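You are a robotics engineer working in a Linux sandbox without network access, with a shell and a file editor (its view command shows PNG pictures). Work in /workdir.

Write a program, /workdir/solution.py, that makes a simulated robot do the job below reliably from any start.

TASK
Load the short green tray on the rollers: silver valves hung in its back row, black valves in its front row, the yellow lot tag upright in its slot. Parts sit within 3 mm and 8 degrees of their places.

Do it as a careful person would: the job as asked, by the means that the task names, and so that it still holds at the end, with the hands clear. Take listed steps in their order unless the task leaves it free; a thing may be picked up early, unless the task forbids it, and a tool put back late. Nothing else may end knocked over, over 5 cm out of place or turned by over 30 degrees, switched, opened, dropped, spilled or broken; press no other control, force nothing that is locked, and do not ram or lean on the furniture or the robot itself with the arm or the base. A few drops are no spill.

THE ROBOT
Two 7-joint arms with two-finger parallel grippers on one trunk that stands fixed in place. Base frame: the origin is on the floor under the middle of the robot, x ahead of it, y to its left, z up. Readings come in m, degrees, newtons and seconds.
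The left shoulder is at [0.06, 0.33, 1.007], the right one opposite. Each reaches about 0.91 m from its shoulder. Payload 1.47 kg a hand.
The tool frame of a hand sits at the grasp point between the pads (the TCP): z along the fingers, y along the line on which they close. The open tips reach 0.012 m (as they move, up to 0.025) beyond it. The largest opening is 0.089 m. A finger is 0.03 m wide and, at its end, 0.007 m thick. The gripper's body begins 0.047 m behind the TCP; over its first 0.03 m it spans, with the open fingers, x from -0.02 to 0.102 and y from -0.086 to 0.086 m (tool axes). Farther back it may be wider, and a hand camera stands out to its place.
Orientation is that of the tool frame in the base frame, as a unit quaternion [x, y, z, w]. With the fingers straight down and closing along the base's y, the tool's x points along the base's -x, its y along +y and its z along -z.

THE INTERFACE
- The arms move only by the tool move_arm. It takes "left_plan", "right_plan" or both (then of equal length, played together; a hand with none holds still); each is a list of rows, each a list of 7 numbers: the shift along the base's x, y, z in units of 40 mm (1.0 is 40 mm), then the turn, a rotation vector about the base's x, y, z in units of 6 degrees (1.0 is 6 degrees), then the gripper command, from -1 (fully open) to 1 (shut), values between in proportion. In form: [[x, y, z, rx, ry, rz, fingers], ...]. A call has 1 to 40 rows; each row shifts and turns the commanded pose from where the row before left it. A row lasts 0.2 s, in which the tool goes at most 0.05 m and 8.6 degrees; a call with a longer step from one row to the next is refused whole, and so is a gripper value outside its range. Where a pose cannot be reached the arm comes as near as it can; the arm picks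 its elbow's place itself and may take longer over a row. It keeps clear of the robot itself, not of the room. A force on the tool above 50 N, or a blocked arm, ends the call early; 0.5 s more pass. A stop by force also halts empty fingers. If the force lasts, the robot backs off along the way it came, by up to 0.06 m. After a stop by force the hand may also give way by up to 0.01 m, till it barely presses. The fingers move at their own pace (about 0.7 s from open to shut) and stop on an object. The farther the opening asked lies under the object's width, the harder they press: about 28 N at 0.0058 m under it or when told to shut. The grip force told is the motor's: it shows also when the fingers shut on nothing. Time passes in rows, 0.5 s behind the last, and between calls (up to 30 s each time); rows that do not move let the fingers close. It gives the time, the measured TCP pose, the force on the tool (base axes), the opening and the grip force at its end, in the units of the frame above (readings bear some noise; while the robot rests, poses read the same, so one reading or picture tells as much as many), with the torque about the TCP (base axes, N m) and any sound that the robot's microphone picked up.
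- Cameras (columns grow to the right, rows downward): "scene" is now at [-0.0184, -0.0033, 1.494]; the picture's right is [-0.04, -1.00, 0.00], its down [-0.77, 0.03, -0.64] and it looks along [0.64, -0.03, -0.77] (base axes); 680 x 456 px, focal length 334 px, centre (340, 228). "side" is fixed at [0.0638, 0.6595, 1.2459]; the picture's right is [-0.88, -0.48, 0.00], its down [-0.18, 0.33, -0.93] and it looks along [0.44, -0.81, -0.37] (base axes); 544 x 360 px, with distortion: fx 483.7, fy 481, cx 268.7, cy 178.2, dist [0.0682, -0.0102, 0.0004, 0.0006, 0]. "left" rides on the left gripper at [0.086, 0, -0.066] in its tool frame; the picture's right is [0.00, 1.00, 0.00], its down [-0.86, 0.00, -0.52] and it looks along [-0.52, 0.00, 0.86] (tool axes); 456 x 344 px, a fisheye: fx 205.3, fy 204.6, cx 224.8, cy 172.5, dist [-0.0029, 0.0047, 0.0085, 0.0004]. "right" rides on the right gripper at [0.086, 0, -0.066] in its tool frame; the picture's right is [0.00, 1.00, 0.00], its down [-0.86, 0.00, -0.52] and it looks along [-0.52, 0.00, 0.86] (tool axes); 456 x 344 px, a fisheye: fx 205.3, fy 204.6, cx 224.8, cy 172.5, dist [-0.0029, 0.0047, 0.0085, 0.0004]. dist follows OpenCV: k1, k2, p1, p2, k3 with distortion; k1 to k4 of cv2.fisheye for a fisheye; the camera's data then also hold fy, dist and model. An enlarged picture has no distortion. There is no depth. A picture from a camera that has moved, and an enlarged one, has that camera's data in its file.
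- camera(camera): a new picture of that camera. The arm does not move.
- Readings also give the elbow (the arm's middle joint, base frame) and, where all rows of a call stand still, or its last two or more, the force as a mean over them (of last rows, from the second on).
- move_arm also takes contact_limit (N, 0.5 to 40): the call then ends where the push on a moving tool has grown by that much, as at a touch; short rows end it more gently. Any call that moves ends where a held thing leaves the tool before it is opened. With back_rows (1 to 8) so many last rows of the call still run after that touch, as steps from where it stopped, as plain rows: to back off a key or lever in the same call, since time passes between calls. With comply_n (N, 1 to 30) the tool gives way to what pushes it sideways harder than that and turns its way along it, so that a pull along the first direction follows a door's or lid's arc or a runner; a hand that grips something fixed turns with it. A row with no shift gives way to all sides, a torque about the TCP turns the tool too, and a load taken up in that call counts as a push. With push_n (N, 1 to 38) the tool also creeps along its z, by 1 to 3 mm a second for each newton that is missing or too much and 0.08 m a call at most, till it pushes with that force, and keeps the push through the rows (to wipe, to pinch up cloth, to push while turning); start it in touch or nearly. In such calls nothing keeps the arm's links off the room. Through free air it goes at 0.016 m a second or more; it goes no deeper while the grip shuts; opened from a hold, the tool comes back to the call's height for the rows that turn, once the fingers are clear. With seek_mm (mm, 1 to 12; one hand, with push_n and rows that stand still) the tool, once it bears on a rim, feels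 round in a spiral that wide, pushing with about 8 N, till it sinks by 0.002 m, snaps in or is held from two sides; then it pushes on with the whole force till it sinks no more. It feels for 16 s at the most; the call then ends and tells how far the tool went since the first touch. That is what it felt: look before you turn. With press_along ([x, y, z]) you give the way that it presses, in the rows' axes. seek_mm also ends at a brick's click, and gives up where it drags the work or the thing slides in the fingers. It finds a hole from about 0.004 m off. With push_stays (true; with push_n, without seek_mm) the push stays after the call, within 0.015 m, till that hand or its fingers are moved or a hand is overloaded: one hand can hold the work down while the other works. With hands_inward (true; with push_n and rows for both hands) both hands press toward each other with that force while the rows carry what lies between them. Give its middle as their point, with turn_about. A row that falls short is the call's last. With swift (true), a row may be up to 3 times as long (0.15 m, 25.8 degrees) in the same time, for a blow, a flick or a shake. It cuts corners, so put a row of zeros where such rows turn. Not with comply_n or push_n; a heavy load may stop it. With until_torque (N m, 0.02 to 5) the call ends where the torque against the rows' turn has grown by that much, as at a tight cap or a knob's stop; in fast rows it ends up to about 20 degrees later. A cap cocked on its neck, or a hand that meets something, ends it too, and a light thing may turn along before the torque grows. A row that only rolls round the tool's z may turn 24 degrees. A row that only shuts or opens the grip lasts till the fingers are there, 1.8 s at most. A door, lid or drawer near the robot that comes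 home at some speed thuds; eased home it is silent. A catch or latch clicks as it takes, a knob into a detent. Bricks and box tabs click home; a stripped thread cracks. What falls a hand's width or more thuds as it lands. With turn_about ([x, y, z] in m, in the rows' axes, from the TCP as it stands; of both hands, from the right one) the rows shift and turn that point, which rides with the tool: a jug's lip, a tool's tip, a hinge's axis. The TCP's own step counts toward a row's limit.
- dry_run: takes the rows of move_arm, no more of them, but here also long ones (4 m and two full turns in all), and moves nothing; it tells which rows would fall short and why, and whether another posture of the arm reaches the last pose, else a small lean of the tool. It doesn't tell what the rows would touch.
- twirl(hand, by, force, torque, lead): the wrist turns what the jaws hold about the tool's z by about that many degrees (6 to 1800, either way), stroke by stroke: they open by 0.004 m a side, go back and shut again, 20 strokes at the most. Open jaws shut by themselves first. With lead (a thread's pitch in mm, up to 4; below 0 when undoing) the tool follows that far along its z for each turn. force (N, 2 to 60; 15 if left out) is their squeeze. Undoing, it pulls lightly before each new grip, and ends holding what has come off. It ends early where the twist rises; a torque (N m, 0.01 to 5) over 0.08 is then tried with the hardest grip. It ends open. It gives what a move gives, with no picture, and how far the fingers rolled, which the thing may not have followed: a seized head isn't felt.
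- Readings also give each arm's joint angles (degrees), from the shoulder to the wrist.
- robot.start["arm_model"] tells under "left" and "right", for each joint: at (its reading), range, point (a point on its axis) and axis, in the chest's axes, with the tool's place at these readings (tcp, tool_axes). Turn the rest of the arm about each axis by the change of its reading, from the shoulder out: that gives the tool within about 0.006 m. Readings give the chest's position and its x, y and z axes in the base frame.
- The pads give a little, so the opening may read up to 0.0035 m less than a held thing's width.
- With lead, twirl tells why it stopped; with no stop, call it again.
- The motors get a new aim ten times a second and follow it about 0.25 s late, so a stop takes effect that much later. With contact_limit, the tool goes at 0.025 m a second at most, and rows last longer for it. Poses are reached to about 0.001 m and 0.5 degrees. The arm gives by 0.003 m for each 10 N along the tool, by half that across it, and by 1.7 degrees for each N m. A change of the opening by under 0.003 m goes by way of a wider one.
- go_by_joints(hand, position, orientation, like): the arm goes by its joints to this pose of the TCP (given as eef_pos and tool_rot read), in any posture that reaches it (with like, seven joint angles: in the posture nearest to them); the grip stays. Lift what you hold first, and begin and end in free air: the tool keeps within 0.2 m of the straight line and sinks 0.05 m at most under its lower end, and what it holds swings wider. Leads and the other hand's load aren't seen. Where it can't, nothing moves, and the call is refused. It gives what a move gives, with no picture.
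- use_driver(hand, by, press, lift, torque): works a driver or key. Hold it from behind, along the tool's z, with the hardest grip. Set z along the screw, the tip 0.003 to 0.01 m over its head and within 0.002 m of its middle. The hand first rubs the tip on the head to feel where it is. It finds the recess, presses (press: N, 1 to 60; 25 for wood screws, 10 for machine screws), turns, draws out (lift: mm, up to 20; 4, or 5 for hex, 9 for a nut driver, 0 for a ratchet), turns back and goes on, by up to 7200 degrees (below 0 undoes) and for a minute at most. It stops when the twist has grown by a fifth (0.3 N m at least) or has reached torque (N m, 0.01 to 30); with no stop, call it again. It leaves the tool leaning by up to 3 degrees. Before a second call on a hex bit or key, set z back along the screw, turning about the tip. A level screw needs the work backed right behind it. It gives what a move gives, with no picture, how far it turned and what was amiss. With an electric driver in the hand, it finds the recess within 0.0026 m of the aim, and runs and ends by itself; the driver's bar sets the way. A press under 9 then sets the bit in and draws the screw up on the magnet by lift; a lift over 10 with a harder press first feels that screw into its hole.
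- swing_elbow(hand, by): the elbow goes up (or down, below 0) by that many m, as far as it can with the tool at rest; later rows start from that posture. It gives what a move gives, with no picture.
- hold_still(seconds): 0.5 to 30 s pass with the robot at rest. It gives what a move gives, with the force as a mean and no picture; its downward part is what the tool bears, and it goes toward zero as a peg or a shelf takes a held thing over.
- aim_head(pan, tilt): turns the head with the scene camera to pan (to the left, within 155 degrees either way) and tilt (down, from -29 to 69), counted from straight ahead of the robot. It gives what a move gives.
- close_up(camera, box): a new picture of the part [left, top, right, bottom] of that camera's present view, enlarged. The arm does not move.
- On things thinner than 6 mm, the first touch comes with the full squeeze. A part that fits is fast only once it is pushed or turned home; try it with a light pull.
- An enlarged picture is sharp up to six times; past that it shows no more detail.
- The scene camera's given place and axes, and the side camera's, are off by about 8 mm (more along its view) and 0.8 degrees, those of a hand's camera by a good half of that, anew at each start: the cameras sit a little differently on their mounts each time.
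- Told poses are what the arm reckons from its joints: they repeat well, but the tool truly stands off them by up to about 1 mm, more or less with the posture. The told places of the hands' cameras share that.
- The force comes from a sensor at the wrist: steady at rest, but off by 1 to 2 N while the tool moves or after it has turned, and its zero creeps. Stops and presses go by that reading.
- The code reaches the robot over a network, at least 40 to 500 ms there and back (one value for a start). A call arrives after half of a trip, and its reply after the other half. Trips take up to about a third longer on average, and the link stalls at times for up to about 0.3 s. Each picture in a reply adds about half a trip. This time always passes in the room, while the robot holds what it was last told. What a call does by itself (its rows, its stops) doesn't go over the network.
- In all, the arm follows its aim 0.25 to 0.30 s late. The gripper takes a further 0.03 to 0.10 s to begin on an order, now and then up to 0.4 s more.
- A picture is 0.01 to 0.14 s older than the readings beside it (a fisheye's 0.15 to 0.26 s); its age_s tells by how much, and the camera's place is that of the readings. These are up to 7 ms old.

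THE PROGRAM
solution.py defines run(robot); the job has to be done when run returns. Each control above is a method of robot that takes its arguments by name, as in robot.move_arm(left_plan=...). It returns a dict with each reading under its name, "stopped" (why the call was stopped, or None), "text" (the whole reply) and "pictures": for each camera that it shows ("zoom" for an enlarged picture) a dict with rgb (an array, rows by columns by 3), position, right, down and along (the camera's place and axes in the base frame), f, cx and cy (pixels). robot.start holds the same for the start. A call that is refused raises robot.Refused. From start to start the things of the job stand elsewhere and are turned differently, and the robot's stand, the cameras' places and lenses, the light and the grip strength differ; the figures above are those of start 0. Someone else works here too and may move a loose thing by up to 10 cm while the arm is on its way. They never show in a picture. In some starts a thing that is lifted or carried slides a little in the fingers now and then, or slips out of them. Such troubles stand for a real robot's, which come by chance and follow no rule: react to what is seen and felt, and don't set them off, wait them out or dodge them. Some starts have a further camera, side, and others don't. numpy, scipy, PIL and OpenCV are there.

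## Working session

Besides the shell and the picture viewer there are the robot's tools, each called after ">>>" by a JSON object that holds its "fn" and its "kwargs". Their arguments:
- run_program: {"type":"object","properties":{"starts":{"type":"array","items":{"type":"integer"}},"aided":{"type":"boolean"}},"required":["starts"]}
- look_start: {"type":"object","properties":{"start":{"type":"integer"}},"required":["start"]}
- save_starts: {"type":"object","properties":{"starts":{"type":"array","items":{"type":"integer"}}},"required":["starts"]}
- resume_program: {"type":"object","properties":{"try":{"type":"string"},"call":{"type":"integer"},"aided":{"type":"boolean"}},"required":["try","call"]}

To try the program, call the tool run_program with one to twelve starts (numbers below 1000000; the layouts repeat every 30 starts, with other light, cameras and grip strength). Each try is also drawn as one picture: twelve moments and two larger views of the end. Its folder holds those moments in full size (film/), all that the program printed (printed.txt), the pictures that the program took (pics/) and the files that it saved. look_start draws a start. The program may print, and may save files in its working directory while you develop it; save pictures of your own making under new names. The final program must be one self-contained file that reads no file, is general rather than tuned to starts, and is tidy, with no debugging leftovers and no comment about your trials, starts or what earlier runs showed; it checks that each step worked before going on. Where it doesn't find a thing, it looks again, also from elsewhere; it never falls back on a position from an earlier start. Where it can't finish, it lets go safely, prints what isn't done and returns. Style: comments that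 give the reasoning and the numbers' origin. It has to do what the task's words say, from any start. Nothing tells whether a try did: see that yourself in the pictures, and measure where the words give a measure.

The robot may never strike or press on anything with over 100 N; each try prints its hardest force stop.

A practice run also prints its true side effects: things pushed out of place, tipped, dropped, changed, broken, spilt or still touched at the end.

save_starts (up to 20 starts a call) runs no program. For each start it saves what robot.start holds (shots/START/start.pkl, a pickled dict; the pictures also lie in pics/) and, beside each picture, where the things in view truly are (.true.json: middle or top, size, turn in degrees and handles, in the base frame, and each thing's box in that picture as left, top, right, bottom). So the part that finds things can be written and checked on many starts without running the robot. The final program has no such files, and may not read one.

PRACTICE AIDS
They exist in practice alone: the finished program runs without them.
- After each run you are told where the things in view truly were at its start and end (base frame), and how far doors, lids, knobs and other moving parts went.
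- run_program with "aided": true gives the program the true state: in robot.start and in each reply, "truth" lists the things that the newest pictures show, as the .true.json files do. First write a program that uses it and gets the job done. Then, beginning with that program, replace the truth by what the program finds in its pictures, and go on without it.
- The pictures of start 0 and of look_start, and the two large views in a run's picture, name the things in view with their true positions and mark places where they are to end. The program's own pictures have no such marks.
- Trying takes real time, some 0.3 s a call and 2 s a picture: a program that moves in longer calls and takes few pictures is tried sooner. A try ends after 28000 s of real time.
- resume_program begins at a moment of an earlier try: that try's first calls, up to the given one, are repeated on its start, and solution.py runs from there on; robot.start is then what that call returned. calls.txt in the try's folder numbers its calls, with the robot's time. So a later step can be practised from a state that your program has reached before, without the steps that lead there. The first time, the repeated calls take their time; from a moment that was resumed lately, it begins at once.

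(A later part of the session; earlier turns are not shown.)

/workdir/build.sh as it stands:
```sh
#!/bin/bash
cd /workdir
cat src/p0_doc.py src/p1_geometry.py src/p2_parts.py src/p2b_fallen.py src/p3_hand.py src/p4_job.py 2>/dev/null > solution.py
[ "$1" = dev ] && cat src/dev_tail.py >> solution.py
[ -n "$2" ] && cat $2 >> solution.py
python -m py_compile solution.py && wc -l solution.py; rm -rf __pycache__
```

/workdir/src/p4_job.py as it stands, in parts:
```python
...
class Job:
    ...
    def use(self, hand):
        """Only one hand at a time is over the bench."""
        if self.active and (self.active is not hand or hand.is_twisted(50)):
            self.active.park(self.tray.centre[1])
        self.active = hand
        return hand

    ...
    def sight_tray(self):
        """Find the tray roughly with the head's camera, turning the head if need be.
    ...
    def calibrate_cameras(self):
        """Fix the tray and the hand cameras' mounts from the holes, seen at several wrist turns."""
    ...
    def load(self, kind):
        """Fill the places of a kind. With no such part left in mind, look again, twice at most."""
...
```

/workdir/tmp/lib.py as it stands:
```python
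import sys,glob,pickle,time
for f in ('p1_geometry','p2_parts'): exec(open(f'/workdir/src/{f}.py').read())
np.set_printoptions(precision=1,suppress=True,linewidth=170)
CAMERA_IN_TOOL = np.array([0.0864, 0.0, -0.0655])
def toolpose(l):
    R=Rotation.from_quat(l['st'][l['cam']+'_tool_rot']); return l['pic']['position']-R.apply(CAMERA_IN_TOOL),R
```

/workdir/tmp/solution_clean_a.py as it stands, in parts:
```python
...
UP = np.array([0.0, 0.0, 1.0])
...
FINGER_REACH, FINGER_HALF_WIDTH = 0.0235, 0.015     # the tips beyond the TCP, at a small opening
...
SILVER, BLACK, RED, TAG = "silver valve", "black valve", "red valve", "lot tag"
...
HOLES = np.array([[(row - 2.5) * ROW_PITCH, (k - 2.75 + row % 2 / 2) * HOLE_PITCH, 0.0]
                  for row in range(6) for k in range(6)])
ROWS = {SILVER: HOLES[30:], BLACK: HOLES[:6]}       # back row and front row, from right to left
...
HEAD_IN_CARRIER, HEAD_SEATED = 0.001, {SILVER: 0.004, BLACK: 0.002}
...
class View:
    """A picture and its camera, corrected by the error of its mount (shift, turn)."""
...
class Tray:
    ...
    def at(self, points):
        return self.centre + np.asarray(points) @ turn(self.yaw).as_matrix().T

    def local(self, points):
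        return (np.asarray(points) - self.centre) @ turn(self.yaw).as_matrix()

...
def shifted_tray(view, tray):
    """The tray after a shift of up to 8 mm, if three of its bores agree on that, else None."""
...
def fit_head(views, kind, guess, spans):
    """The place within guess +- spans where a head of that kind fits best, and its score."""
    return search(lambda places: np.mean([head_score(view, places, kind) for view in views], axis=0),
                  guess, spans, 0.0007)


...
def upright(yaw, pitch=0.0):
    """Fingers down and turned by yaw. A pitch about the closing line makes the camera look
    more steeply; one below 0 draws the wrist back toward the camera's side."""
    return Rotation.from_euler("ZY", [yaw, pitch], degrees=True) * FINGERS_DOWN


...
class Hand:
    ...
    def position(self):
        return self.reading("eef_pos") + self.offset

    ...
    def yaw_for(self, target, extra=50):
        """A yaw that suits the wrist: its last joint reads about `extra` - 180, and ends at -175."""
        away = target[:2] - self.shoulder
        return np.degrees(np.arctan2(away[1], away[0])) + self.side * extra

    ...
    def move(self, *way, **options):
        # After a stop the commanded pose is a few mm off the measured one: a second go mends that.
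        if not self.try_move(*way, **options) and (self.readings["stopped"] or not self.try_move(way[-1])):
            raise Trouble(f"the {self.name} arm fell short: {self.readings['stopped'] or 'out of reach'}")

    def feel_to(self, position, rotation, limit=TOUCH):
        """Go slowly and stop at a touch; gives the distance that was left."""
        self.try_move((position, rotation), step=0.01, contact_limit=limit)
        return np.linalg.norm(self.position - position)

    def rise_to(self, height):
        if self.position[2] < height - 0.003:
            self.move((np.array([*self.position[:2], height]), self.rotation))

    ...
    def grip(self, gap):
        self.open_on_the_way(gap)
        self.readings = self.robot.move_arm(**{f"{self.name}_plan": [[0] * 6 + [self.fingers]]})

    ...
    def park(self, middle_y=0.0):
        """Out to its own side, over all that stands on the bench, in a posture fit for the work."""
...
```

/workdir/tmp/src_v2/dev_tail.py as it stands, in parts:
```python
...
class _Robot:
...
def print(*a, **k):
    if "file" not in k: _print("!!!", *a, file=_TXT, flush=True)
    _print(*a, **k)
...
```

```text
truly, at the end (base frame, m): silver inlet valve middle [0.538, -0.005, 0.837], turned 126.0 degrees; black exhaust valve middle [0.422, -0.027, 0.835], turned 144.0 degrees; black exhaust valve middle [0.424, 0.021, 0.835], turned 146.0 degrees; silver inlet valve middle [0.538, 0.089, 0.837], turned 147.0 degrees; silver inlet valve middle [0.538, 0.042, 0.837], turned 152.0 degrees; black exhaust valve middle [0.424, 0.068, 0.835], turned 146.0 degrees; black exhaust valve middle [0.422, -0.166, 0.835], turned -157.0 degrees; silver inlet valve middle [0.538, -0.142, 0.837], turned -132.0 degrees; silver inlet valve middle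 [0.538, -0.096, 0.837], turned -119.0 degrees; black exhaust valve middle [0.421, -0.12, 0.835], turned -140.0 degrees; black exhaust valve middle [0.421, -0.073, 0.835], turned -124.0 degrees; silver inlet valve middle [0.537, -0.049, 0.837], turned -123.0 degrees; yellow lot tag middle [0.578, -0.038, 0.902], turned -90.0 degrees; red reject valve middle [0.432, -0.408, 0.834], turned -180.0 degrees; red reject valve middle [0.497, 0.3, 0.834], turned -180.0 degrees; valve carrier middle [0.48, -0.328, 0.798], turned -90.0 degrees
truly, parts that move: eighth track roller turns from 0 (shut) to 360 (open) degrees: -0 at the start, -4.4 to 3.4 on the way, -3 at the end; ninth track roller turns from 0 (shut) to 360 (open) degrees: -0 at the start, -4.3 to 3.4 on the way, -4.3 at the end; seventh track roller turns from 0 (shut) to 360 (open) degrees: -0 at the start, -4.4 to 3.4 on the way, -3 at the end; sixth track roller turns from 0 (shut) to 360 (open) degrees: -0 at the start, -3 to 2.4 on the way, -3 at the end; fifth track roller turns from 0 (shut) to 360 (open) degrees: -0 at the start, -9.8 to -0 on the way, -9.8 at the end; fourth track roller turns from 0 (shut) to 360 (open) degrees: -0 at the start, -10.3 to 0.1 on the way, -10.3 at the end; third track roller turns from 0 (shut) to 360 (open) degrees: -0 at the start, -9.7 to -0 on the way, -9.7 at the end; eleventh track roller turns from 0 (shut) to 360 (open) degrees: -0 at the start, -2.2 to 0.2 on the way, -2.2 at the end
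The tray is loaded.

start 19: the program ran to its end; ended at 375 s after 256 calls; force stops 0; side effects: none; picture: runs/014_start19/film.png
truly, at the start (base frame, m): silver inlet valve middle [0.432, 0.427, 0.834], turned -180.0 degrees; black exhaust valve middle [0.432, 0.375, 0.834], turned -180.0 degrees; black exhaust valve middle [0.432, 0.323, 0.834], turned -180.0 degrees; silver inlet valve middle [0.432, 0.271, 0.834], turned -180.0 degrees; silver inlet valve middle [0.497, 0.349, 0.834], turned -180.0 degrees; black exhaust valve middle [0.497, 0.297, 0.834], turned -180.0 degrees; black exhaust valve middle [0.432, -0.149, 0.834], turned -180.0 degrees; silver inlet valve middle [0.432, -0.201, 0.834], turned -180.0 degrees; silver inlet valve middle [0.432, -0.253, 0.834], turned -180.0 degrees; black exhaust valve middle [0.497, -0.175, 0.834], turned -180.0 degrees; black exhaust valve middle [0.497, -0.227, 0.834], turned -180.0 degrees; silver inlet valve middle [0.497, -0.279, 0.834], turned -180.0 degrees; yellow lot tag middle [0.55, -0.225, 0.822], turned -90.0 degrees; short green tray middle [0.488, 0.063, 0.835], turned -90.0 degrees; red reject valve middle [0.497, 0.401, 0.834], turned -180.0 degrees; valve carrier middle [0.48, 0.351, 0.798], turned -90.0 degrees
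truly, at the end (base frame, m): silver inlet valve middle [0.537, 0.102, 0.837], turned 119.0 degrees; black exhaust valve middle [0.423, 0.077, 0.835], turned 125.0 degrees; black exhaust valve middle [0.423, 0.124, 0.835], turned 127.0 degrees; silver inlet valve middle [0.539, 0.194, 0.837], turned 147.0 degrees; silver inlet valve middle [0.537, 0.148, 0.837], turned 121.0 degrees; black exhaust valve middle [0.422, 0.17, 0.835], turned 135.0 degrees; black exhaust valve middle [0.42, -0.063, 0.835], turned -148.0 degrees; silver inlet valve middle [0.538, -0.04, 0.837], turned -144.0 degrees; silver inlet valve middle [0.538, 0.008, 0.837], turned -149.0 degrees; black exhaust valve middle [0.422, -0.015, 0.835], turned -143.0 degrees; black exhaust valve middle [0.421, 0.03, 0.835], turned -151.0 degrees; silver inlet valve middle [0.537, 0.054, 0.837], turned -137.0 degrees; yellow lot tag middle [0.578, 0.067, 0.902], turned -90.0 degrees; red reject valve middle [0.432, -0.308, 0.834], turned -180.0 degrees; red reject valve middle [0.497, 0.401, 0.834], turned -180.0 degrees; valve carrier middle [0.48, -0.228, 0.798], turned -90.0 degrees
truly, parts that move: eighth track roller turns from 0 (shut) to 360 (open) degrees: -0 at the start, -1.8 to 10.8 on the way, 10.8 at the end; ninth track roller turns from 0 (shut) to 360 (open) degrees: -0 at the start, -1.8 to 6.4 on the way, 6.4 at the end; seventh track roller turns from 0 (shut) to 360 (open) degrees: -0 at the start, -0 to 10.8 on the way, 10.8 at the end; sixth track roller turns from 0 (shut) to 360 (open) degrees: -0 at the start, -1.8 to 10.8 on the way, 10.8 at the end; fifth track roller turns from 0 (shut) to 360 (open) degrees: -0 at the start, -8.4 to -0 on the way, -8.4 at the end; fourth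 track roller turns from 0 (shut) to 360 (open) degrees: -0 at the start, -10.2 to -0 on the way, -10.2 at the end; third track roller turns from 0 (shut) to 360 (open) degrees: -0 at the start, -10.2 to -0 on the way, -10.2 at the end; eleventh track roller turns from 0 (shut) to 360 (open) degrees: -0 at the start, -1.2 to -0 on the way, -1.2 at the end
The tray is loaded.

start 20: the program ran to its end; ended at 374 s after 231 calls; force stops 0; side effects: none; picture: runs/014_start20/film.png
truly, at the start (base frame, m): silver inlet valve middle [0.332, 0.377, 0.834], turned -180.0 degrees; black exhaust valve middle [0.332, 0.325, 0.834], turned -180.0 degrees; black exhaust valve middle [0.332, 0.273, 0.834], turned -180.0 degrees; silver inlet valve middle [0.332, 0.221, 0.834], turned -180.0 degrees; silver inlet valve middle [0.397, 0.299, 0.834], turned -180.0 degrees; black exhaust valve middle [0.397, 0.247, 0.834], turned -180.0 degrees; black exhaust valve middle [0.332, -0.199, 0.834], turned -180.0 degrees; silver inlet valve middle [0.332, -0.251, 0.834], turned -180.0 degrees; silver inlet valve middle [0.332, -0.303, 0.834], turned -180.0 degrees; black exhaust valve middle [0.397, -0.225, 0.834], turned -180.0 degrees; black exhaust valve middle [0.397, -0.277, 0.834], turned -180.0 degrees; silver inlet valve middle [0.397, -0.329, 0.834], turned -180.0 degrees; yellow lot tag middle [0.45, -0.275, 0.822], turned -90.0 degrees; red reject valve middle [0.332, -0.355, 0.834], turned -180.0 degrees; short green tray middle [0.388, 0.013, 0.835], turned -90.0 degrees; leaflet middle [0.652, 0.013, 0.989], turned -90.0 degrees
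truly, at the end (base frame, m): silver inlet valve middle [0.437, 0.046, 0.837], turned 127.0 degrees; black exhaust valve middle [0.322, 0.023, 0.835], turned 126.0 degrees; black exhaust valve middle [0.322, 0.07, 0.835], turned 154.0 degrees; silver inlet valve middle [0.436, 0.141, 0.837], turned 144.0 degrees; silver inlet valve middle [0.437, 0.093, 0.837], turned 136.0 degrees; black exhaust valve middle [0.321, 0.117, 0.835], turned 149.0 degrees; black exhaust valve middle [0.323, -0.117, 0.835], turned -150.0 degrees; silver inlet valve middle [0.437, -0.094, 0.837], turned -145.0 degrees; silver inlet valve middle [0.436, -0.047, 0.837], turned -136.0 degrees; black exhaust valve middle [0.32, -0.071, 0.835], turned -146.0 degrees; black exhaust valve middle [0.322, -0.024, 0.835], turned -145.0 degrees; silver inlet valve middle [0.438, 0.0, 0.837], turned -124.0 degrees; yellow lot tag middle [0.477, 0.012, 0.902], turned -90.0 degrees; red reject valve middle [0.332, -0.357, 0.834], turned -180.0 degrees; red reject valve middle [0.397, 0.35, 0.834], turned -180.0 degrees; valve carrier middle [0.38, 0.3, 0.798], turned -90.0 degrees
truly, parts that move: eighth track roller turns from 0 (shut) to 360 (open) degrees: -0 at the start, -10.7 to -0 on the way, -6 at the end; ninth track roller turns from 0 (shut) to 360 (open) degrees: -0 at the start, -10.7 to -0 on the way, -10.5 at the end; seventh track roller turns from 0 (shut) to 360 (open) degrees: -0 at the start, -10.7 to -0 on the way, -6 at the end; sixth track roller turns from 0 (shut) to 360 (open) degrees: -0 at the start, -10.7 to -0 on the way, -6 at the end; fifth track roller turns from 0 (shut) to 360 (open) degrees: -0 at the start, -4.3 to 0.2 on the way, -4.3 at the end; fourth track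 roller turns from 0 (shut) to 360 (open) degrees: -0 at the start, -6.6 to 0.1 on the way, -6.6 at the end; third track roller turns from 0 (shut) to 360 (open) degrees: -0 at the start, -6.6 to 0.2 on the way, -6.6 at the end; eleventh track roller turns from 0 (shut) to 360 (open) degrees: -0 at the start, -4 to -0 on the way, -4 at the end
The tray is loaded.

start 21: the program ran to its end; ended at 378 s after 257 calls; force stops 0; side effects: none; picture: runs/014_start21/film.png
truly, at the start (base frame, m): silver inlet valve middle [0.482, 0.327, 0.834], turned -180.0 degrees; black exhaust valve middle [0.482, 0.275, 0.834], turned -180.0 degrees; black exhaust valve middle [0.482, 0.223, 0.834], turned -180.0 degrees; silver inlet valve middle [0.482, 0.171, 0.834], turned -180.0 degrees; silver inlet valve middle [0.547, 0.249, 0.834], turned -180.0 degrees; black exhaust valve middle [0.547, 0.197, 0.834], turned -180.0 degrees; black exhaust valve middle [0.482, -0.249, 0.834], turned -180.0 degrees; silver inlet valve middle [0.482, -0.301, 0.834], turned -180.0 degrees; silver inlet valve middle [0.482, -0.353, 0.834], turned -180.0 degrees; black exhaust valve middle [0.547, -0.275, 0.834], turned -180.0 degrees; black exhaust valve middle [0.547, -0.327, 0.834], turned -180.0 degrees; silver inlet valve middle [0.547, -0.379, 0.834], turned -180.0 degrees; yellow lot tag middle [0.6, -0.325, 0.822], turned -90.0 degrees; short green tray middle [0.538, -0.037, 0.835], turned -90.0 degrees; red reject valve middle [0.482, -0.405, 0.834], turned -180.0 degrees; red reject valve middle [0.547, 0.301, 0.834], turned -180.0 degrees
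truly, at the end (base frame, m): silver inlet valve middle [0.587, -0.001, 0.837], turned 127.0 degrees; black exhaust valve middle [0.472, -0.025, 0.835], turned 141.0 degrees; black exhaust valve middle [0.47, 0.023, 0.835], turned 151.0 degrees; silver inlet valve middle [0.586, 0.093, 0.837], turned 143.0 degrees; silver inlet valve middle [0.587, 0.046, 0.837], turned 144.0 degrees; black exhaust valve middle [0.471, 0.068, 0.835], turned 147.0 degrees; black exhaust valve middle [0.47, -0.166, 0.835], turned -152.0 degrees; silver inlet valve middle [0.587, -0.048, 0.837], turned -132.0 degrees; silver inlet valve middle [0.587, -0.142, 0.837], turned -123.0 degrees; black exhaust valve middle [0.47, -0.118, 0.835], turned -140.0 degrees; black exhaust valve middle [0.471, -0.072, 0.835], turned -125.0 degrees; silver inlet valve middle [0.587, -0.095, 0.837], turned -124.0 degrees; yellow lot tag middle [0.627, -0.035, 0.902], turned -90.0 degrees; red reject valve middle [0.482, -0.406, 0.834], turned -180.0 degrees; red reject valve middle [0.547, 0.3, 0.834], turned -180.0 degrees; valve carrier middle [0.53, -0.326, 0.798], turned -90.0 degrees
truly, parts that move: eighth track roller turns from 0 (shut) to 360 (open) degrees: -0 at the start, -1.5 to 3.1 on the way, 2.8 at the end; ninth track roller turns from 0 (shut) to 360 (open) degrees: -0 at the start, -1.5 to 1.4 on the way, 0.1 at the end; seventh track roller turns from 0 (shut) to 360 (open) degrees: -0 at the start, -1.5 to 2.8 on the way, 2.8 at the end; sixth track roller turns from 0 (shut) to 360 (open) degrees: -0 at the start, -1.3 to 2.8 on the way, 2.8 at the end; fourth track roller turns from 0 (shut) to 360 (open) degrees: -0 at the start, -3.3 to -0 on the way, -3.3 at the end; third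 track roller turns from 0 (shut) to 360 (open) degrees: -0 at the start, -3.2 to -0 on the way, -3.2 at the end; eleventh track roller turns from 0 (shut) to 360 (open) degrees: -0 at the start, -2.6 to -0 on the way, -2.6 at the end; twelfth track roller turns from 0 (shut) to 360 (open) degrees: -0 at the start, -2.4 to -0 on the way, -2.4 at the end
The tray is loaded.

start 22: the program ran to its end; ended at 402 s after 230 calls; force stops 0; side effects: none; picture: runs/014_start22/film.png
truly, at the start (base frame, m): silver inlet valve middle [0.332, 0.327, 0.834], turned -180.0 degrees; black exhaust valve middle [0.332, 0.275, 0.834], turned -180.0 degrees; black exhaust valve middle [0.332, 0.223, 0.834], turned -180.0 degrees; silver inlet valve middle [0.332, 0.171, 0.834], turned -180.0 degrees; silver inlet valve middle [0.397, 0.249, 0.834], turned -180.0 degrees; black exhaust valve middle [0.397, 0.197, 0.834], turned -180.0 degrees; black exhaust valve middle [0.332, -0.249, 0.834], turned -180.0 degrees; silver inlet valve middle [0.332, -0.301, 0.834], turned -180.0 degrees; silver inlet valve middle [0.332, -0.353, 0.834], turned -180.0 degrees; black exhaust valve middle [0.397, -0.275, 0.834], turned -180.0 degrees; black exhaust valve middle [0.397, -0.327, 0.834], turned -180.0 degrees; silver inlet valve middle [0.397, -0.379, 0.834], turned -180.0 degrees; yellow lot tag middle [0.45, -0.325, 0.822], turned -90.0 degrees; short green tray middle [0.387, -0.037, 0.835], turned -90.0 degrees; red reject valve middle [0.332, -0.405, 0.834], turned -180.0 degrees; red reject valve middle [0.397, 0.301, 0.834], turned -180.0 degrees
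truly, at the end (base frame, m): silver inlet valve middle [0.437, -0.001, 0.837], turned 128.0 degrees; black exhaust valve middle [0.32, -0.025, 0.835], turned 151.0 degrees; black exhaust valve middle [0.321, 0.022, 0.835], turned 145.0 degrees; silver inlet valve middle [0.437, 0.092, 0.837], turned 164.0 degrees; silver inlet valve middle [0.436, 0.045, 0.837], turned 148.0 degrees; black exhaust valve middle [0.321, 0.069, 0.835], turned 141.0 degrees; black exhaust valve middle [0.321, -0.166, 0.835], turned -146.0 degrees; silver inlet valve middle [0.437, -0.142, 0.837], turned -140.0 degrees; silver inlet valve middle [0.437, -0.096, 0.837], turned -124.0 degrees; black exhaust valve middle [0.32, -0.119, 0.835], turned -145.0 degrees; black exhaust valve middle [0.321, -0.072, 0.835], turned -124.0 degrees; silver inlet valve middle [0.437, -0.048, 0.837], turned -126.0 degrees; yellow lot tag middle [0.477, -0.037, 0.902], turned -90.0 degrees; red reject valve middle [0.332, -0.407, 0.834], turned -180.0 degrees; red reject valve middle [0.397, 0.299, 0.834], turned -180.0 degrees; valve carrier middle [0.379, -0.327, 0.798], turned -90.0 degrees
truly, parts that move: eighth track roller turns from 0 (shut) to 360 (open) degrees: -0 at the start, -1.3 to 1.1 on the way, 1.1 at the end; ninth track roller turns from 0 (shut) to 360 (open) degrees: -0 at the start, -1.3 to 0.3 on the way, -1.2 at the end; seventh track roller turns from 0 (shut) to 360 (open) degrees: -0 at the start, -1.2 to 2 on the way, 1.1 at the end; sixth track roller turns from 0 (shut) to 360 (open) degrees: -0 at the start, -0.2 to 1.1 on the way, 1.1 at the end; fifth track roller turns from 0 (shut) to 360 (open) degrees: -0 at the start, -5.7 to -0 on the way, -5.7 at the end;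 fourth track roller turns from 0 (shut) to 360 (open) degrees: -0 at the start, -7.4 to 0.3 on the way, -7.4 at the end; third track roller turns from 0 (shut) to 360 (open) degrees: -0 at the start, -7.3 to -0 on the way, -7.3 at the end; eleventh track roller turns from 0 (shut) to 360 (open) degrees: -0 at the start, -5.4 to -0 on the way, -5.4 at the end
The tray is loaded.

start 23: the program ran to its end; ended at 392 s after 230 calls; force stops 0; side effects: none; picture: runs/014_start23/film.png
truly, at the start (base frame, m): silver inlet valve middle [0.382, 0.377, 0.834], turned -180.0 degrees; black exhaust valve middle [0.382, 0.325, 0.834], turned -180.0 degrees; black exhaust valve middle [0.382, 0.273, 0.834], turned -180.0 degrees; silver inlet valve middle [0.382, 0.221, 0.834], turned -180.0 degrees; silver inlet valve middle [0.447, 0.299, 0.834], turned -180.0 degrees; black exhaust valve middle [0.447, 0.247, 0.834], turned -180.0 degrees; black exhaust valve middle [0.382, -0.199, 0.834], turned -180.0 degrees; silver inlet valve middle [0.382, -0.251, 0.834], turned -180.0 degrees; silver inlet valve middle [0.382, -0.303, 0.834], turned -180.0 degrees; black exhaust valve middle [0.447, -0.225, 0.834], turned -180.0 degrees; black exhaust valve middle [0.447, -0.277, 0.834], turned -180.0 degrees; silver inlet valve middle [0.447, -0.329, 0.834], turned -180.0 degrees; yellow lot tag middle [0.5, -0.275, 0.822], turned -90.0 degrees; short green tray middle [0.438, 0.013, 0.835], turned -90.0 degrees; red reject valve middle [0.382, -0.355, 0.834], turned -180.0 degrees; red reject valve middle [0.447, 0.351, 0.834], turned -180.0 degrees
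truly, at the end (base frame, m): silver inlet valve middle [0.487, 0.049, 0.837], turned 127.0 degrees; black exhaust valve middle [0.372, 0.025, 0.835], turned 119.0 degrees; black exhaust valve middle [0.371, 0.073, 0.835], turned 147.0 degrees; silver inlet valve middle [0.487, 0.143, 0.837], turned 145.0 degrees; silver inlet valve middle [0.488, 0.095, 0.837], turned 133.0 degrees; black exhaust valve middle [0.372, 0.12, 0.835], turned 154.0 degrees; black exhaust valve middle [0.372, -0.113, 0.835], turned -144.0 degrees; silver inlet valve middle [0.487, -0.091, 0.837], turned -149.0 degrees; silver inlet valve middle [0.488, -0.043, 0.837], turned -134.0 degrees; black exhaust valve middle [0.373, -0.068, 0.835], turned -148.0 degrees; black exhaust valve middle [0.372, -0.019, 0.835], turned -141.0 degrees; silver inlet valve middle [0.488, 0.004, 0.837], turned -122.0 degrees; yellow lot tag middle [0.527, 0.015, 0.902], turned -90.0 degrees; red reject valve middle [0.382, -0.357, 0.834], turned -180.0 degrees; red reject valve middle [0.447, 0.348, 0.834], turned -180.0 degrees; valve carrier middle [0.43, -0.277, 0.798], turned -90.0 degrees
truly, parts that move: eighth track roller turns from 0 (shut) to 360 (open) degrees: -0 at the start, -0.3 to 5.9 on the way, 4.6 at the end; ninth track roller turns from 0 (shut) to 360 (open) degrees: -0 at the start, -0.3 to 5.9 on the way, 3.9 at the end; seventh track roller turns from 0 (shut) to 360 (open) degrees: -0 at the start, -0.3 to 5.9 on the way, 4.6 at the end; sixth track roller turns from 0 (shut) to 360 (open) degrees: -0 at the start, -0.3 to 5.5 on the way, 4.6 at the end; fifth track roller turns from 0 (shut) to 360 (open) degrees: -0 at the start, -4.9 to -0 on the way, -4.9 at the end; fourth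 track roller turns from 0 (shut) to 360 (open) degrees: -0 at the start, -6.2 to 0.1 on the way, -6.2 at the end; third track roller turns from 0 (shut) to 360 (open) degrees: -0 at the start, -6.2 to -0 on the way, -6.2 at the end; eleventh track roller turns from 0 (shut) to 360 (open) degrees: -0 at the start, -10.7 to -0 on the way, -10.7 at the end
The tray is loaded.
```

```bash
cd /workdir && ls runs/014_start19 runs/014_start19/pics | head -30; sed -n 1,12p runs/014_start19/calls.txt | cut -c1-200; cat > tmp/seaterr.py <<'E'
import glob,pickle,numpy as np,sys
exec(open('/workdir/tmp/lib.py').read())
rows=[]
for f in sorted(sum((glob.glob(f"runs/{p}_*/log.pkl") for p in sys.argv[1:]),[])):
    log=pickle.load(open(f,'rb'))
    e=[e for e in log if e['tag']=='inspect_rows'][-1]
    T=e['truth']
    if not T: continue
    if not rows: print([t for t in T if 'silver' in t['name']][0]); print([t for t in T if 'short' in t['name']])
    tr=[t for t in T if 'short green' in t['name']]
    if not tr: print(f,'no tray'); continue
    c=np.array(tr[0]['centre'])
    for t in T:
        if t['name'].startswith(('silver','black')):
            p=np.array(t['centre'])-c
            rows.append((t['name'][0]=='s',*p,t.get('tilt') or 0))
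rows=np.array(rows,float)
for s in (1,0):
    r=rows[rows[:,0]==s]; 
    y=(r[:,2]+(0.0117 if not s else -0.0117)+0.117+0.0234)%0.0468-0.0234
    x=r[:,1]-np.median(r[:,1]); y-=np.median(y)
    print(s,len(r),'x0',np.median(r[:,1]),'dx',np.percentile(1000*x,[0,5,50,95,100]),'dy',np.percentile(1000*y,[0,5,50,95,100]),'r',np.percentile(1000*np.hypot(x,y),[50,90,99,100]),'tilt',np.percentile(r[:,4],[50,90,100]))
E
python tmp/seaterr.py 008 010 013
```

```text
runs/014_start19:
calls.txt
film
film.png
pics
printed.txt
solution.py

runs/014_start19/pics:
000_left.json
000_left.png
000_right.json
000_right.png
000_scene.json
000_scene.png
000_side.json
000_side.png
001_left.json
001_left.png
002_right.json
002_right.png
007_scene.json
007_scene.png
008_zoom.json
008_zoom.png
010_left.json
010_left.png
013_left.json
013_left.png
015_left.json
1 0.1 s camera
2 0.2 s camera
3 2.7 s move_arm
4 4.3 s go_by_joints
5 6.8 s move_arm
6 6.8 s camera
7 7.0 s close_up
8 10.2 s move_arm
9 10.3 s camera
10 13.0 s move_arm
11 13.1 s camera
12 15.9 s move_armTraceback (most recent call last):
  File "/workdir/tmp/seaterr.py", line 6, in <module>
    e=[e for e in log if e['tag']=='inspect_rows'][-1]
      ~~~~~~~~~~~~~~~~~~~~~~~~~~~~~~~~~~~~~~~~~~~~^^^^
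IndexError: list index out of range
```

```bash
cd /workdir && python tmp/seaterr.py 010 013 2>&1 | cut -c1-600; python - <<'E'
import re
for s in (19,21):
    L=[l.split()[-1] for l in open(f'/workdir/runs/014_start{s}/calls.txt')]
    print(s,''.join({'camera':'C','close_up':'Z','move_arm':'.','go_by_joints':'J'}.get(x,'?') for x in L))
E
```

```text
Traceback (most recent call last):
  File "/workdir/tmp/seaterr.py", line 6, in <module>
    e=[e for e in log if e['tag']=='inspect_rows'][-1]
      ~~~~~~~~~~~~~~~~~~~~~~~~~~~~~~~~~~~~~~~~~~~~^^^^
IndexError: list index out of range
19 CC.J.CZ.C.C.C.C..C.C.C.C.Z.Z.Z..Z.Z.Z.Z.....Z.....Z.Z.....Z.....Z..Z.....Z.....Z.Z.....Z.....Z.Z.....Z.....Z.C.C..Z.Z.Z.Z.Z..Z.Z.Z.Z.Z..Z.....Z.....Z.Z.....Z.....Z.Z.....Z.....Z.Z.....Z.....Z..Z.....Z.....Z.Z.....Z.....Z.Z.....Z.....Z.Z.Z.....Z......Z.C.C.
21 CC.J.JCZ.C.C.C.C..C.C.C.C.Z.Z.Z..Z.Z.Z.Z.....Z.....Z.Z.....Z.....Z.Z.....Z.....Z..Z.....Z.....Z.Z.....Z.....Z.C.C..Z.Z.Z.Z.Z..Z.Z.Z.Z.Z.Z.....Z.....Z.Z.....Z.....Z.Z.....Z.....Z.Z.....Z.....Z..Z.....Z.....Z.Z.....Z.....Z.Z.....Z.....Z..Z.Z.....Z......Z.C.C.
```

```bash
cd /workdir && sed -i "s/    e=\[e for e in log if e\['tag'\]=='inspect_rows'\]\[-1\]/    e=[e for e in log if e['box'] is None and e['cam']!='scene'][-1]/" tmp/seaterr.py && python tmp/seaterr.py 008 010 013 2>&1 | cut -c1-600; ls runs/014_start19/pics | grep png | tr '\n' ' ' | cut -c1-700
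```

```text
{'name': 'silver inlet valve', 'centre': [0.488, -0.099, 0.837], 'size': [0.03, 0.03, 0.096], 'yaw': 146.0, 'tilt': 0, 'foot_top_z': [0.789, 0.885]}
[{'name': 'short green tray', 'centre': [0.437, -0.134, 0.835], 'size': [0.314, 0.195, 0.119], 'yaw': -90.0, 'tilt': 0, 'foot_top_z': [0.776, 0.895]}]
1 180 x0 0.04999999999999999 dx [-2. -1.  0.  1.  3.] dy [-2.2 -1.4  0.   1.2  1.6] r [1.  1.9 2.4 3.1] tilt [1. 2. 2.]
0 180 x0 -0.066 dx [-2. -1.  0.  2.  3.] dy [-1.8 -1.2  0.   1.2  2.2] r [1.1 2.1 2.5 3. ] tilt [1. 2. 2.]
000_left.png 000_right.png 000_scene.png 000_side.png 001_left.png 002_right.png 007_scene.png 008_zoom.png 010_left.png 013_left.png 015_left.png 018_left.png 022_right.png 024_right.png 027_right.png 029_right.png 032_zoom.png 034_zoom.png 036_zoom.png 040_zoom.png 042_zoom.png 044_zoom.png 047_zoom.png 054_zoom.png 061_zoom.png 064_zoom.png 071_zoom.png 078_zoom.png 082_zoom.png 090_zoom.png 097_zoom.png 099_zoom.png 107_zoom.png 114_zoom.png 116_zoom.png 123_zoom.png 130_zoom.png 133_right.png 135_right.png 138_zoom.png 141_zoom.png 143_zoom.png 145_zoom.png 147_zoom.png 151_zoom.png 153_zoom.png 155_zoom.png 157_zoom.png 159_zoom.png 163_zoom.png 170_zoom.png 176_zoom.png 179_zoom.png 1
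```

```bash
cd /workdir && cat > tmp/seaterr2.py <<'E'
import glob,pickle,numpy as np,sys
exec(open('/workdir/tmp/lib.py').read())
rows=[]
for f in sorted(sum((glob.glob(f"runs/{p}_*/log.pkl") for p in sys.argv[1:]),[])):
    log=pickle.load(open(f,'rb'))
    for e in log:
        if e['tag']!='check_seat' or not e['truth']: continue
        T=e['truth']; tr=[t for t in T if 'short green' in t['name']]
        if not tr: continue
        c=np.array(tr[0]['centre'])-[0.0075,0,0]
        v=View(e['pic'],e['mounts'][e['cam']]); t=Tray(*e['tray']); t=shifted_tray(v,t) or t
        want=t.local(v.origin)+[0.075,0,0]
        k=np.linalg.norm(HOLES[:,:2]-want[:2],axis=1).argmin(); kind=SILVER if k>=30 else BLACK
        seat=t.at(HOLES[k])+HEAD_SEATED[kind]*UP
        p,s=fit_head([v],kind,seat,[0.006,0.006,0])
        th=min(T,key=lambda q:np.linalg.norm(np.array(q.get('centre',[9,9,9]))[:2]-seat[:2]))
        mid=np.array(th['centre'])[:2]-c[:2]-HOLES[k,:2]
        rows.append((kind==SILVER,e['cam']=='left',*(1000*(p-seat)[:2]),*(1000*mid),th['tilt'],f[5:8]=='013',*(1000*(t.centre-c)[:2])))
rows=np.array(rows,float); np.save('tmp/seat.npy',rows)
for s in (1,0):
  for new in (0,1):
    r=rows[(rows[:,0]==s)&(rows[:,7]==new)]
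    if not len(r): continue
    print('silver' if s else 'black','new' if new else 'old',len(r),'head mean',r[:,2:4].mean(0),'sd',r[:,2:4].std(0),'mid mean',r[:,4:6].mean(0),'sd',r[:,4:6].std(0),
      'slope',np.round([np.polyfit(r[:,4+i],r[:,2+i],1)[0] for i in (0,1)],2).tolist(),'tilts',np.bincount(r[:,6].astype(int)),'tray',r[:,8:10].mean(0),r[:,8:10].std(0))
for k in range(4):
    r=rows[rows[:,6]==k]
    if len(r): print('tilt',k,len(r),'mid r',np.percentile(np.hypot(r[:,4],r[:,5]),[10,50,90,100]),'head r',np.percentile(np.hypot(r[:,2],r[:,3]),[10,50,90,100]))
E
python tmp/seaterr2.py 010 013
```

```text
silver old 60 head mean [ 0.6 -0. ] sd [0.2 0.2] mid mean [-0.7 -0.1] sd [0.9 0.7] slope [0.17, 0.13] tilts [ 3 31 26] tray [-0.1  0.4] [0.5 0.5]
silver new 60 head mean [ 0.7 -0. ] sd [0.3 0.2] mid mean [-0.5  0.1] sd [1.1 0.9] slope [0.17, 0.13] tilts [ 2 34 24] tray [-0.5  0.4] [0.5 0.6]
black old 60 head mean [ 0.5 -0.1] sd [0.3 0.3] mid mean [-0.6 -0.1] sd [1.  0.7] slope [0.05, 0.21] tilts [ 7 43 10] tray [-0.1  0.5] [0.5 0.6]
black new 60 head mean [ 0.6 -0.2] sd [0.3 0.4] mid mean [-0.2  0.1] sd [1.2 0.9] slope [0.16, 0.07] tilts [ 5 33 22] tray [-0.4  0.6] [0.6 0.5]
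tilt 0 17 mid r [0.5 0.6 1.2 2.3] head r [0.4 0.6 1.  1.4]
tilt 1 141 mid r [0.6 1.2 1.8 2.7] head r [0.4 0.7 1.1 1.6]
tilt 2 82 mid r [1.4 1.6 2.5 2.7] head r [0.3 0.6 1.  1.4]
```

View /workdir/start0/pics/000_scene.png

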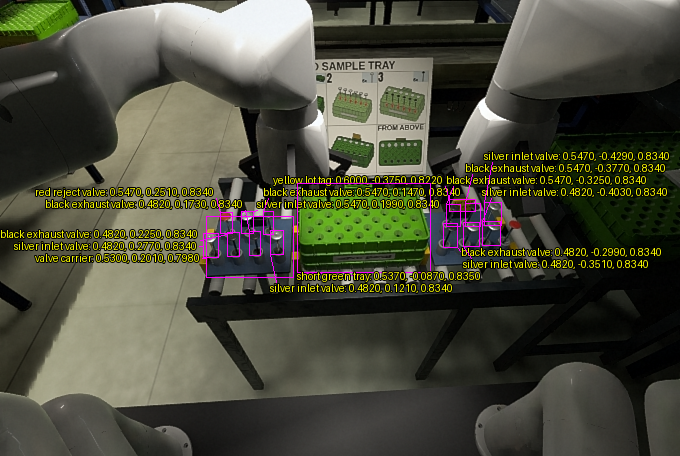

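```bash
cd /workdir && grep -n "load_tag" runs/013_start61/dev.txt | head -2 | cut -c1-120; cat > tmp/exp_press.py <<'E'


def _state(r, label):
    T = r.camera(camera="scene")["truth"]
    c = np.array([t for t in T if "short green" in t["name"]][0]["centre"]) - [0.0075, 0, 0]
    out = []
    for t in sorted((t for t in T if t["name"].startswith(("silver", "black"))), key=lambda t: (t["name"], t["centre"][1])):
        d = np.array(t["centre"])[:2] - c[:2] - HOLES[:, :2]
        d = d[np.linalg.norm(d, axis=1).argmin()]
        out.append(f"{t['tilt']}:{1000*d[0]:.0f},{1000*d[1]:.0f}")
    print(label, " ".join(out))


def run(robot):
    r = _Robot(robot); job = Job(r)
    for h in job.hands: h.park()
    _state(r, "before")
    job.tray = job.sight_tray(); job.calibrate_cameras()
    for limit, dyaw, gap in ((5, 0, 0), (12, 0, 0), (8, 0, 0.008), (8, 50, 0.008)):
        for hand in job.hands:
            job.use(hand)
            hand.grip(gap)
            for kind, row in ROWS.items():
                for hole in row[3:] if hand.side > 0 else row[:3]:
                    seat = job.tray.at(hole) + HEAD_SEATED[kind] * UP
                    rot = upright(hand.yaw_for(seat, 20 + dyaw))
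                    hand.move((seat + (FINGER_REACH + 0.012) * UP, rot))
                    hand.feel_to(seat + (FINGER_REACH - 0.008) * UP, rot, limit=limit)
                    hand.rise_to(hand.position[2] + 0.02)
        job.use(None)
        _state(r, f"after {limit} N {dyaw} {gap}")
E
./build.sh dev tmp/exp_press.py
```

```text
311:209 load_tag/sight_tag move r 354.9 [ 0.4959 -0.4862  0.9396] [-88   5   0] F [-0.3, -0.4, 0.1] gap 0.022 j [  -6   
312:210 load_tag/sight_tag close_up right log 54
1153 solution.py
```

>>> {"fn": "resume_program", "kwargs": {"try": "013_start61", "call": 208, "aided": true}}

```text
start 61: the program crashed; ended at 359 s after 6 calls; force stops 0; side effects: none; picture: runs/015_start61/film.png
truly, at the start (base frame, m): silver inlet valve middle [0.382, 0.227, 0.834], turned -180.0 degrees; black exhaust valve middle [0.382, 0.175, 0.834], turned -180.0 degrees; black exhaust valve middle [0.382, 0.123, 0.834], turned -180.0 degrees; silver inlet valve middle [0.382, 0.071, 0.834], turned -180.0 degrees; silver inlet valve middle [0.447, 0.149, 0.834], turned -180.0 degrees; black exhaust valve middle [0.447, 0.097, 0.834], turned -180.0 degrees; black exhaust valve middle [0.382, -0.349, 0.834], turned -180.0 degrees; silver inlet valve middle [0.382, -0.401, 0.834], turned -180.0 degrees; silver inlet valve middle [0.382, -0.453, 0.834], turned -180.0 degrees; black exhaust valve middle [0.447, -0.375, 0.834], turned -180.0 degrees; black exhaust valve middle [0.447, -0.427, 0.834], turned -180.0 degrees; silver inlet valve middle [0.447, -0.479, 0.834], turned -180.0 degrees; yellow lot tag middle [0.5, -0.425, 0.822], turned -90.0 degrees; red reject valve middle [0.382, -0.505, 0.834], turned -180.0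 degrees; valve carrier middle [0.43, -0.425, 0.798], turned -90.0 degrees; short green tray middle [0.437, -0.137, 0.835], turned -90.0 degrees
truly, at the end (base frame, m): silver inlet valve middle [0.488, -0.099, 0.837], turned 146.0 degrees; black exhaust valve middle [0.373, -0.123, 0.835], turned 152.0 degrees; black exhaust valve middle [0.372, -0.077, 0.835], turned 178.0 degrees; silver inlet valve middle [0.488, -0.007, 0.837], turned 169.0 degrees; silver inlet valve middle [0.488, -0.054, 0.837], turned 150.0 degrees; black exhaust valve middle [0.372, -0.03, 0.835], turned 167.0 degrees; black exhaust valve middle [0.373, -0.264, 0.835], turned -128.0 degrees; silver inlet valve middle [0.49, -0.24, 0.837], turned -132.0 degrees; silver inlet valve middle [0.488, -0.192, 0.837], turned -106.0 degrees; black exhaust valve middle [0.372, -0.215, 0.835], turned -125.0 degrees; black exhaust valve middle [0.371, -0.168, 0.835], turned -122.0 degrees; silver inlet valve middle [0.488, -0.145, 0.837], turned -102.0 degrees; yellow lot tag middle [0.5, -0.428, 0.822], turned -90.0 degrees; red reject valve middle [0.382, -0.508, 0.834], turned -180.0 degrees; red reject valve middle [0.447, 0.201, 0.834], turned -180.0 degrees; valve carrier middle [0.43, -0.428, 0.798], turned -90.0 degrees
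truly, parts that move: eighth track roller turns from 0 (shut) to 360 (open) degrees: -0 at the start, -0.8 to 10.7 on the way, 10 at the end; seventh track roller turns from 0 (shut) to 360 (open) degrees: -0 at the start, -0.8 to 10.7 on the way, 10 at the end; ninth track roller turns from 0 (shut) to 360 (open) degrees: -0 at the start, -0.7 to 10.7 on the way, 10.5 at the end; tenth track roller turns from 0 (shut) to 360 (open) degrees: -0 at the start, -0 to 2.7 on the way, 2.1 at the end; sixth track roller turns from 0 (shut) to 360 (open) degrees: -0 at the start, -0.8 to 10.7 on the way, 10.7 at the end; fourth track roller turns from 0 (shut) to 360 (open) degrees: -0 at the start, -9.6 to -0 on the way, -9.6 at the end; third track roller turns from 0 (shut) to 360 (open) degrees: -0 at the start, -1.8 to -0 on the way, -1.8 at the end; eleventh track roller turns from 0 (shut) to 360 (open) degrees: -0 at the start, -0 to 2.8 on the way, 1.1 at the end
Traceback (most recent call last):
  File "solution.py", line 1139, in run
    _state(r, "before")
    ~~~~~~^^^^^^^^^^^^^
  File "solution.py", line 1127, in _state
    c = np.array([t for t in T if "short green" in t["name"]][0]["centre"]) - [0.0075, 0, 0]
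                 ~~~~~~~~~~~~~~~~~~~~~~~~~~~~~~~~~~~~~~~~~~~~^^^
IndexError: list index out of range
```

```bash
cd /workdir && md5sum tmp/solution_clean_a.py && cat > tmp/exp_press.py <<'E'


def _state(r, job, label):
    T = r.camera(camera="scene")["truth"]
    out = []
    for t in sorted((t for t in T if t["name"].startswith(("silver", "black"))), key=lambda t: (t["name"], t["centre"][1])):
        d = job.tray.local(t["centre"])[:2] - HOLES[:, :2]
        d = d[np.linalg.norm(d, axis=1).argmin()]
        out.append(f"{t['tilt']}:{1000*d[0]:.0f},{1000*d[1]:.0f}")
    print(label, " ".join(out))


def run(robot):
    r = _Robot(robot); job = Job(r)
    for h in job.hands: h.park()
    job.tray = job.sight_tray(); job.calibrate_cameras()
    job.use(None)
    _state(r, job, "before")
    for limit, dyaw, gap in ((5, 0, 0), (12, 0, 0), (8, 0, 0.008), (8, 50, 0.008)):
        for hand in job.hands:
            job.use(hand)
            hand.grip(gap)
            for kind, row in ROWS.items():
                for hole in row[3:] if hand.side > 0 else row[:3]:
                    seat = job.tray.at(hole) + HEAD_SEATED[kind] * UP
                    rot = upright(hand.yaw_for(seat, 20 + dyaw))
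                    hand.move((seat + (FINGER_REACH + 0.012) * UP, rot))
                    hand.feel_to(seat + (FINGER_REACH - 0.008) * UP, rot, limit=limit)
                    hand.rise_to(hand.position[2] + 0.02)
        job.use(None)
        _state(r, job, f"after {limit} N {dyaw} {gap}")
E
./build.sh dev tmp/exp_press.py
```

```text
7c74e5dc423cabe005b0914abb4f0c9c  tmp/solution_clean_a.py
1153 solution.py
```

>>> {"fn": "resume_program", "kwargs": {"try": "013_start61", "call": 208, "aided": true}}

```text
start 61: the program ran to its end; ended at 649 s after 191 calls; force stops 0; side effects: none; picture: runs/016_start61/film.png
truly, at the start (base frame, m): silver inlet valve middle [0.382, 0.227, 0.834], turned -180.0 degrees; black exhaust valve middle [0.382, 0.175, 0.834], turned -180.0 degrees; black exhaust valve middle [0.382, 0.123, 0.834], turned -180.0 degrees; silver inlet valve middle [0.382, 0.071, 0.834], turned -180.0 degrees; silver inlet valve middle [0.447, 0.149, 0.834], turned -180.0 degrees; black exhaust valve middle [0.447, 0.097, 0.834], turned -180.0 degrees; black exhaust valve middle [0.382, -0.349, 0.834], turned -180.0 degrees; silver inlet valve middle [0.382, -0.401, 0.834], turned -180.0 degrees; silver inlet valve middle [0.382, -0.453, 0.834], turned -180.0 degrees; black exhaust valve middle [0.447, -0.375, 0.834], turned -180.0 degrees; black exhaust valve middle [0.447, -0.427, 0.834], turned -180.0 degrees; silver inlet valve middle [0.447, -0.479, 0.834], turned -180.0 degrees; yellow lot tag middle [0.5, -0.425, 0.822], turned -90.0 degrees; red reject valve middle [0.382, -0.505, 0.834], turned -180.0 degrees; valve carrier middle [0.43, -0.425, 0.798], turned -90.0 degrees; short green tray middle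 [0.437, -0.137, 0.835], turned -90.0 degrees
truly, at the end (base frame, m): silver inlet valve middle [0.49, -0.101, 0.837], turned 147.0 degrees; black exhaust valve middle [0.374, -0.126, 0.835], turned 149.0 degrees; black exhaust valve middle [0.374, -0.079, 0.835], turned 178.0 degrees; silver inlet valve middle [0.49, -0.007, 0.837], turned 169.0 degrees; silver inlet valve middle [0.49, -0.054, 0.837], turned 147.0 degrees; black exhaust valve middle [0.374, -0.031, 0.835], turned 169.0 degrees; black exhaust valve middle [0.375, -0.266, 0.835], turned -124.0 degrees; silver inlet valve middle [0.491, -0.242, 0.837], turned -129.0 degrees; silver inlet valve middle [0.491, -0.195, 0.837], turned -102.0 degrees; black exhaust valve middle [0.375, -0.219, 0.835], turned -123.0 degrees; black exhaust valve middle [0.374, -0.172, 0.835], turned -123.0 degrees; silver inlet valve middle [0.49, -0.148, 0.837], turned -101.0 degrees; yellow lot tag middle [0.5, -0.428, 0.822], turned -90.0 degrees; red reject valve middle [0.382, -0.508, 0.834], turned -180.0 degrees; red reject valve middle [0.447, 0.201, 0.834], turned -180.0 degrees; valve carrier middle [0.43, -0.428, 0.798], turned -90.0 degrees
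truly, parts that move: eighth track roller turns from 0 (shut) to 360 (open) degrees: 10 at the start, -11.2 to 10.1 on the way, 2.9 at the end; ninth track roller turns from 0 (shut) to 360 (open) degrees: 10 at the start, -11.4 to 10 on the way, -9.8 at the end; tenth track roller turns from 0 (shut) to 360 (open) degrees: 1.1 at the start, 1.1 to 1.1 on the way, 1.1 at the end; seventh track roller turns from 0 (shut) to 360 (open) degrees: 10 at the start, -11.3 to 10.1 on the way, 2.8 at the end; sixth track roller turns from 0 (shut) to 360 (open) degrees: 10 at the start, -11.3 to 10 on the way, -0.5 at the end
before 2:2,-0 2:1,2 1:-0,2 2:2,0 1:1,-1 1:1,-0 2:3,0 1:1,1 1:1,2 1:1,1 1:1,-1 1:1,-1
after 5 N 0 0 0:1,-1 0:1,-1 0:1,-1 0:1,-1 0:1,-1 0:1,-0 0:1,-2 0:1,-2 0:1,-1 0:1,-1 0:1,-1 0:1,-1
after 12 N 0 0 0:2,-0 0:2,-0 0:2,-0 1:2,-1 0:1,-1 0:1,-0 0:2,-1 1:2,-1 0:2,-0 0:2,-0 0:2,0 0:2,0
after 8 N 0 0.008 0:4,-3 0:3,-3 0:3,-3 0:3,-3 0:2,-3 0:2,-2 0:4,-3 1:4,-3 0:3,-2 0:3,-2 0:3,-2 0:2,-2
after 8 N 50 0.008 0:4,-2 0:4,-2 0:3,-2 1:3,-3 1:3,-3 0:3,-1 0:4,-2 0:4,-2 0:3,-1 0:3,-1 0:3,-1 0:3,-1
```

```bash
cd /workdir && grep "feel_to" runs/016_start61/dev.txt | head -12 | cut -c1-150; grep "> calibrate" runs/016_start61/dev.txt; cat > tmp/tagerr.py <<'E'
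import glob,pickle,numpy as np,sys
out=[]
for f in sorted(sum((glob.glob(f"runs/{p}_*/log.pkl") for p in sys.argv[1:]),[])):
    log=pickle.load(open(f,'rb'))
    for e in log[::-1][:3]:
        T=e['truth'] or []
        tr=[t for t in T if 'short green' in t['name']]; tg=[t for t in T if 'lot tag' in t['name']]
        if tr and tg:
            d=1000*(np.array(tg[0]['centre'])-tr[0]['centre']); out.append(f"{d[0]:.0f},{d[1]:.0f},{d[2]:.0f}/t{tg[0]['tilt']}/y{tg[0]['yaw']-tr[0]['yaw']:.0f}"); break
print(*out)
E
python tmp/tagerr.py 008 010 013
```

```text
29 feel_to move l 402.6 [ 0.4874 -0.1     0.9087] [-25   0   0] F [0.1, 0.2, 0.5] gap 0.0 j [  32   30   17   87   -9   64 -154] ez 1.2348 ('sil', [0,
32 feel_to move l 406.7 [ 0.4876 -0.054   0.9087] [-22   0   0] F [-0.5, -0.2, 0.9] gap 0.0 j [  27   24   17   97   -8   61 -155] ez 1.2549 ('sil', [
35 feel_to move l 410.8 [ 0.4876 -0.0073  0.9085] [-18   0   0] F [-0.3, 0.1, 0.6] gap 0.0 j [  24   18   16  105   -6   58 -156] ez 1.27 ('sil', [0, 
38 feel_to move l 415.5 [ 0.3714 -0.1231  0.907 ] [-35   0   0] F [-0.4, 0.1, 0.6] gap 0.0 j [  33   20   25  103  -10   59 -153] ez 1.2661 ('bla', [-
41 feel_to move l 419.5 [ 0.3713 -0.0771  0.9071] [-33   0   0] F [-0.3, 0.1, 0.9] gap 0.0 j [  29   13   25  113   -6   56 -156] ez 1.282 ('bla', [-1
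44 feel_to move l 423.5 [ 0.3721 -0.03    0.9071] [-29   0   0] F [0.1, 0.0, 0.2] gap 0.0 j [  26    6   24  121   -3   54 -158] ez 1.2938 ('bla', [-1
49 feel_to move r 433.4 [ 0.4873 -0.2401  0.9084] [-8  0  0] F [-0.1, 0.0, -0.2] gap 0.0 j [  21   -2   -9  130   -1   53 -159] ez 1.302 ('sil', [-1, 
52 feel_to move r 437.4 [ 0.4864 -0.1935  0.9084] [-2  0  0] F [0.5, 0.0, 0.0] gap 0.0 j [  24    0   -6  127    0   53 -160] ez 1.2999 ('sil', [-2, -
55 feel_to move r 441.5 [ 0.4872 -0.1465  0.9081] [3 0 0] F [-0.2, 0.1, 0.2] gap 0.0 j [  26    3   -3  124    0   53 -160] ez 1.297 ('sil', [-1, -1, 
58 feel_to move r 446.1 [ 0.3708 -0.2624  0.9064] [-8  0  0] F [-0.3, 0.1, 0.0] gap 0.0 j [  20  -26   -7  152   -4   54 -157] ez 1.2929 ('bla', [-2, 
61 feel_to move r 450.3 [ 0.3717 -0.2162  0.9064] [0 0 0] F [0.1, 0.5, 0.4] gap 0.0 j [  24  -23   -4  150   -2   53 -158] ez 1.2979 ('bla', [0, -2, 7
64 feel_to move r 454.4 [ 0.3714 -0.169   0.9063] [7 0 0] F [-0.2, 0.2, 0.5] gap 0.0 j [  29  -19   -2  146   -1   52 -159] ez 1.3009 ('bla', [0, -2, 
   > calibrate ([429.1, -134.9, 878.7], np.float64(-0.04), [[6.7, 0.3, -5.3, -17.8, -6.4, 3.2], [-2.0, -4.2, -8.6, -15.6, 4.1, -4.2]], np.float64(0.16))
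91,-1,67/t0/y0 91,-1,67/t0/y0 89,0,67/t0/y0 90,0,67/t0/y0 90,1,67/t0/y0 91,0,67/t0/y0 90,0,67/t0/y0 91,1,67/t0/y0 90,0,67/t0/y0 91,0,67/t0/y0 90,0,67/t0/y0 90,0,67/t0/y0 90,1,67/t0/y1 90,0,67/t0/y0 91,0,67/t0/y0 90,0,67/t0/y0 90,0,67/t0/y0 89,1,67/t0/y0 91,0,67/t0/y0 90,0,67/t0/y0 90,0,67/t0/y0 90,0,67/t0/y0 90,1,67/t0/y0 90,0,67/t0/y1 90,1,67/t0/y0 91,-1,67/t0/y0 89,0,67/t0/y0 91,1,67/t0/y0 91,0,67/t0/y0 90,0,67/t0/y0
```

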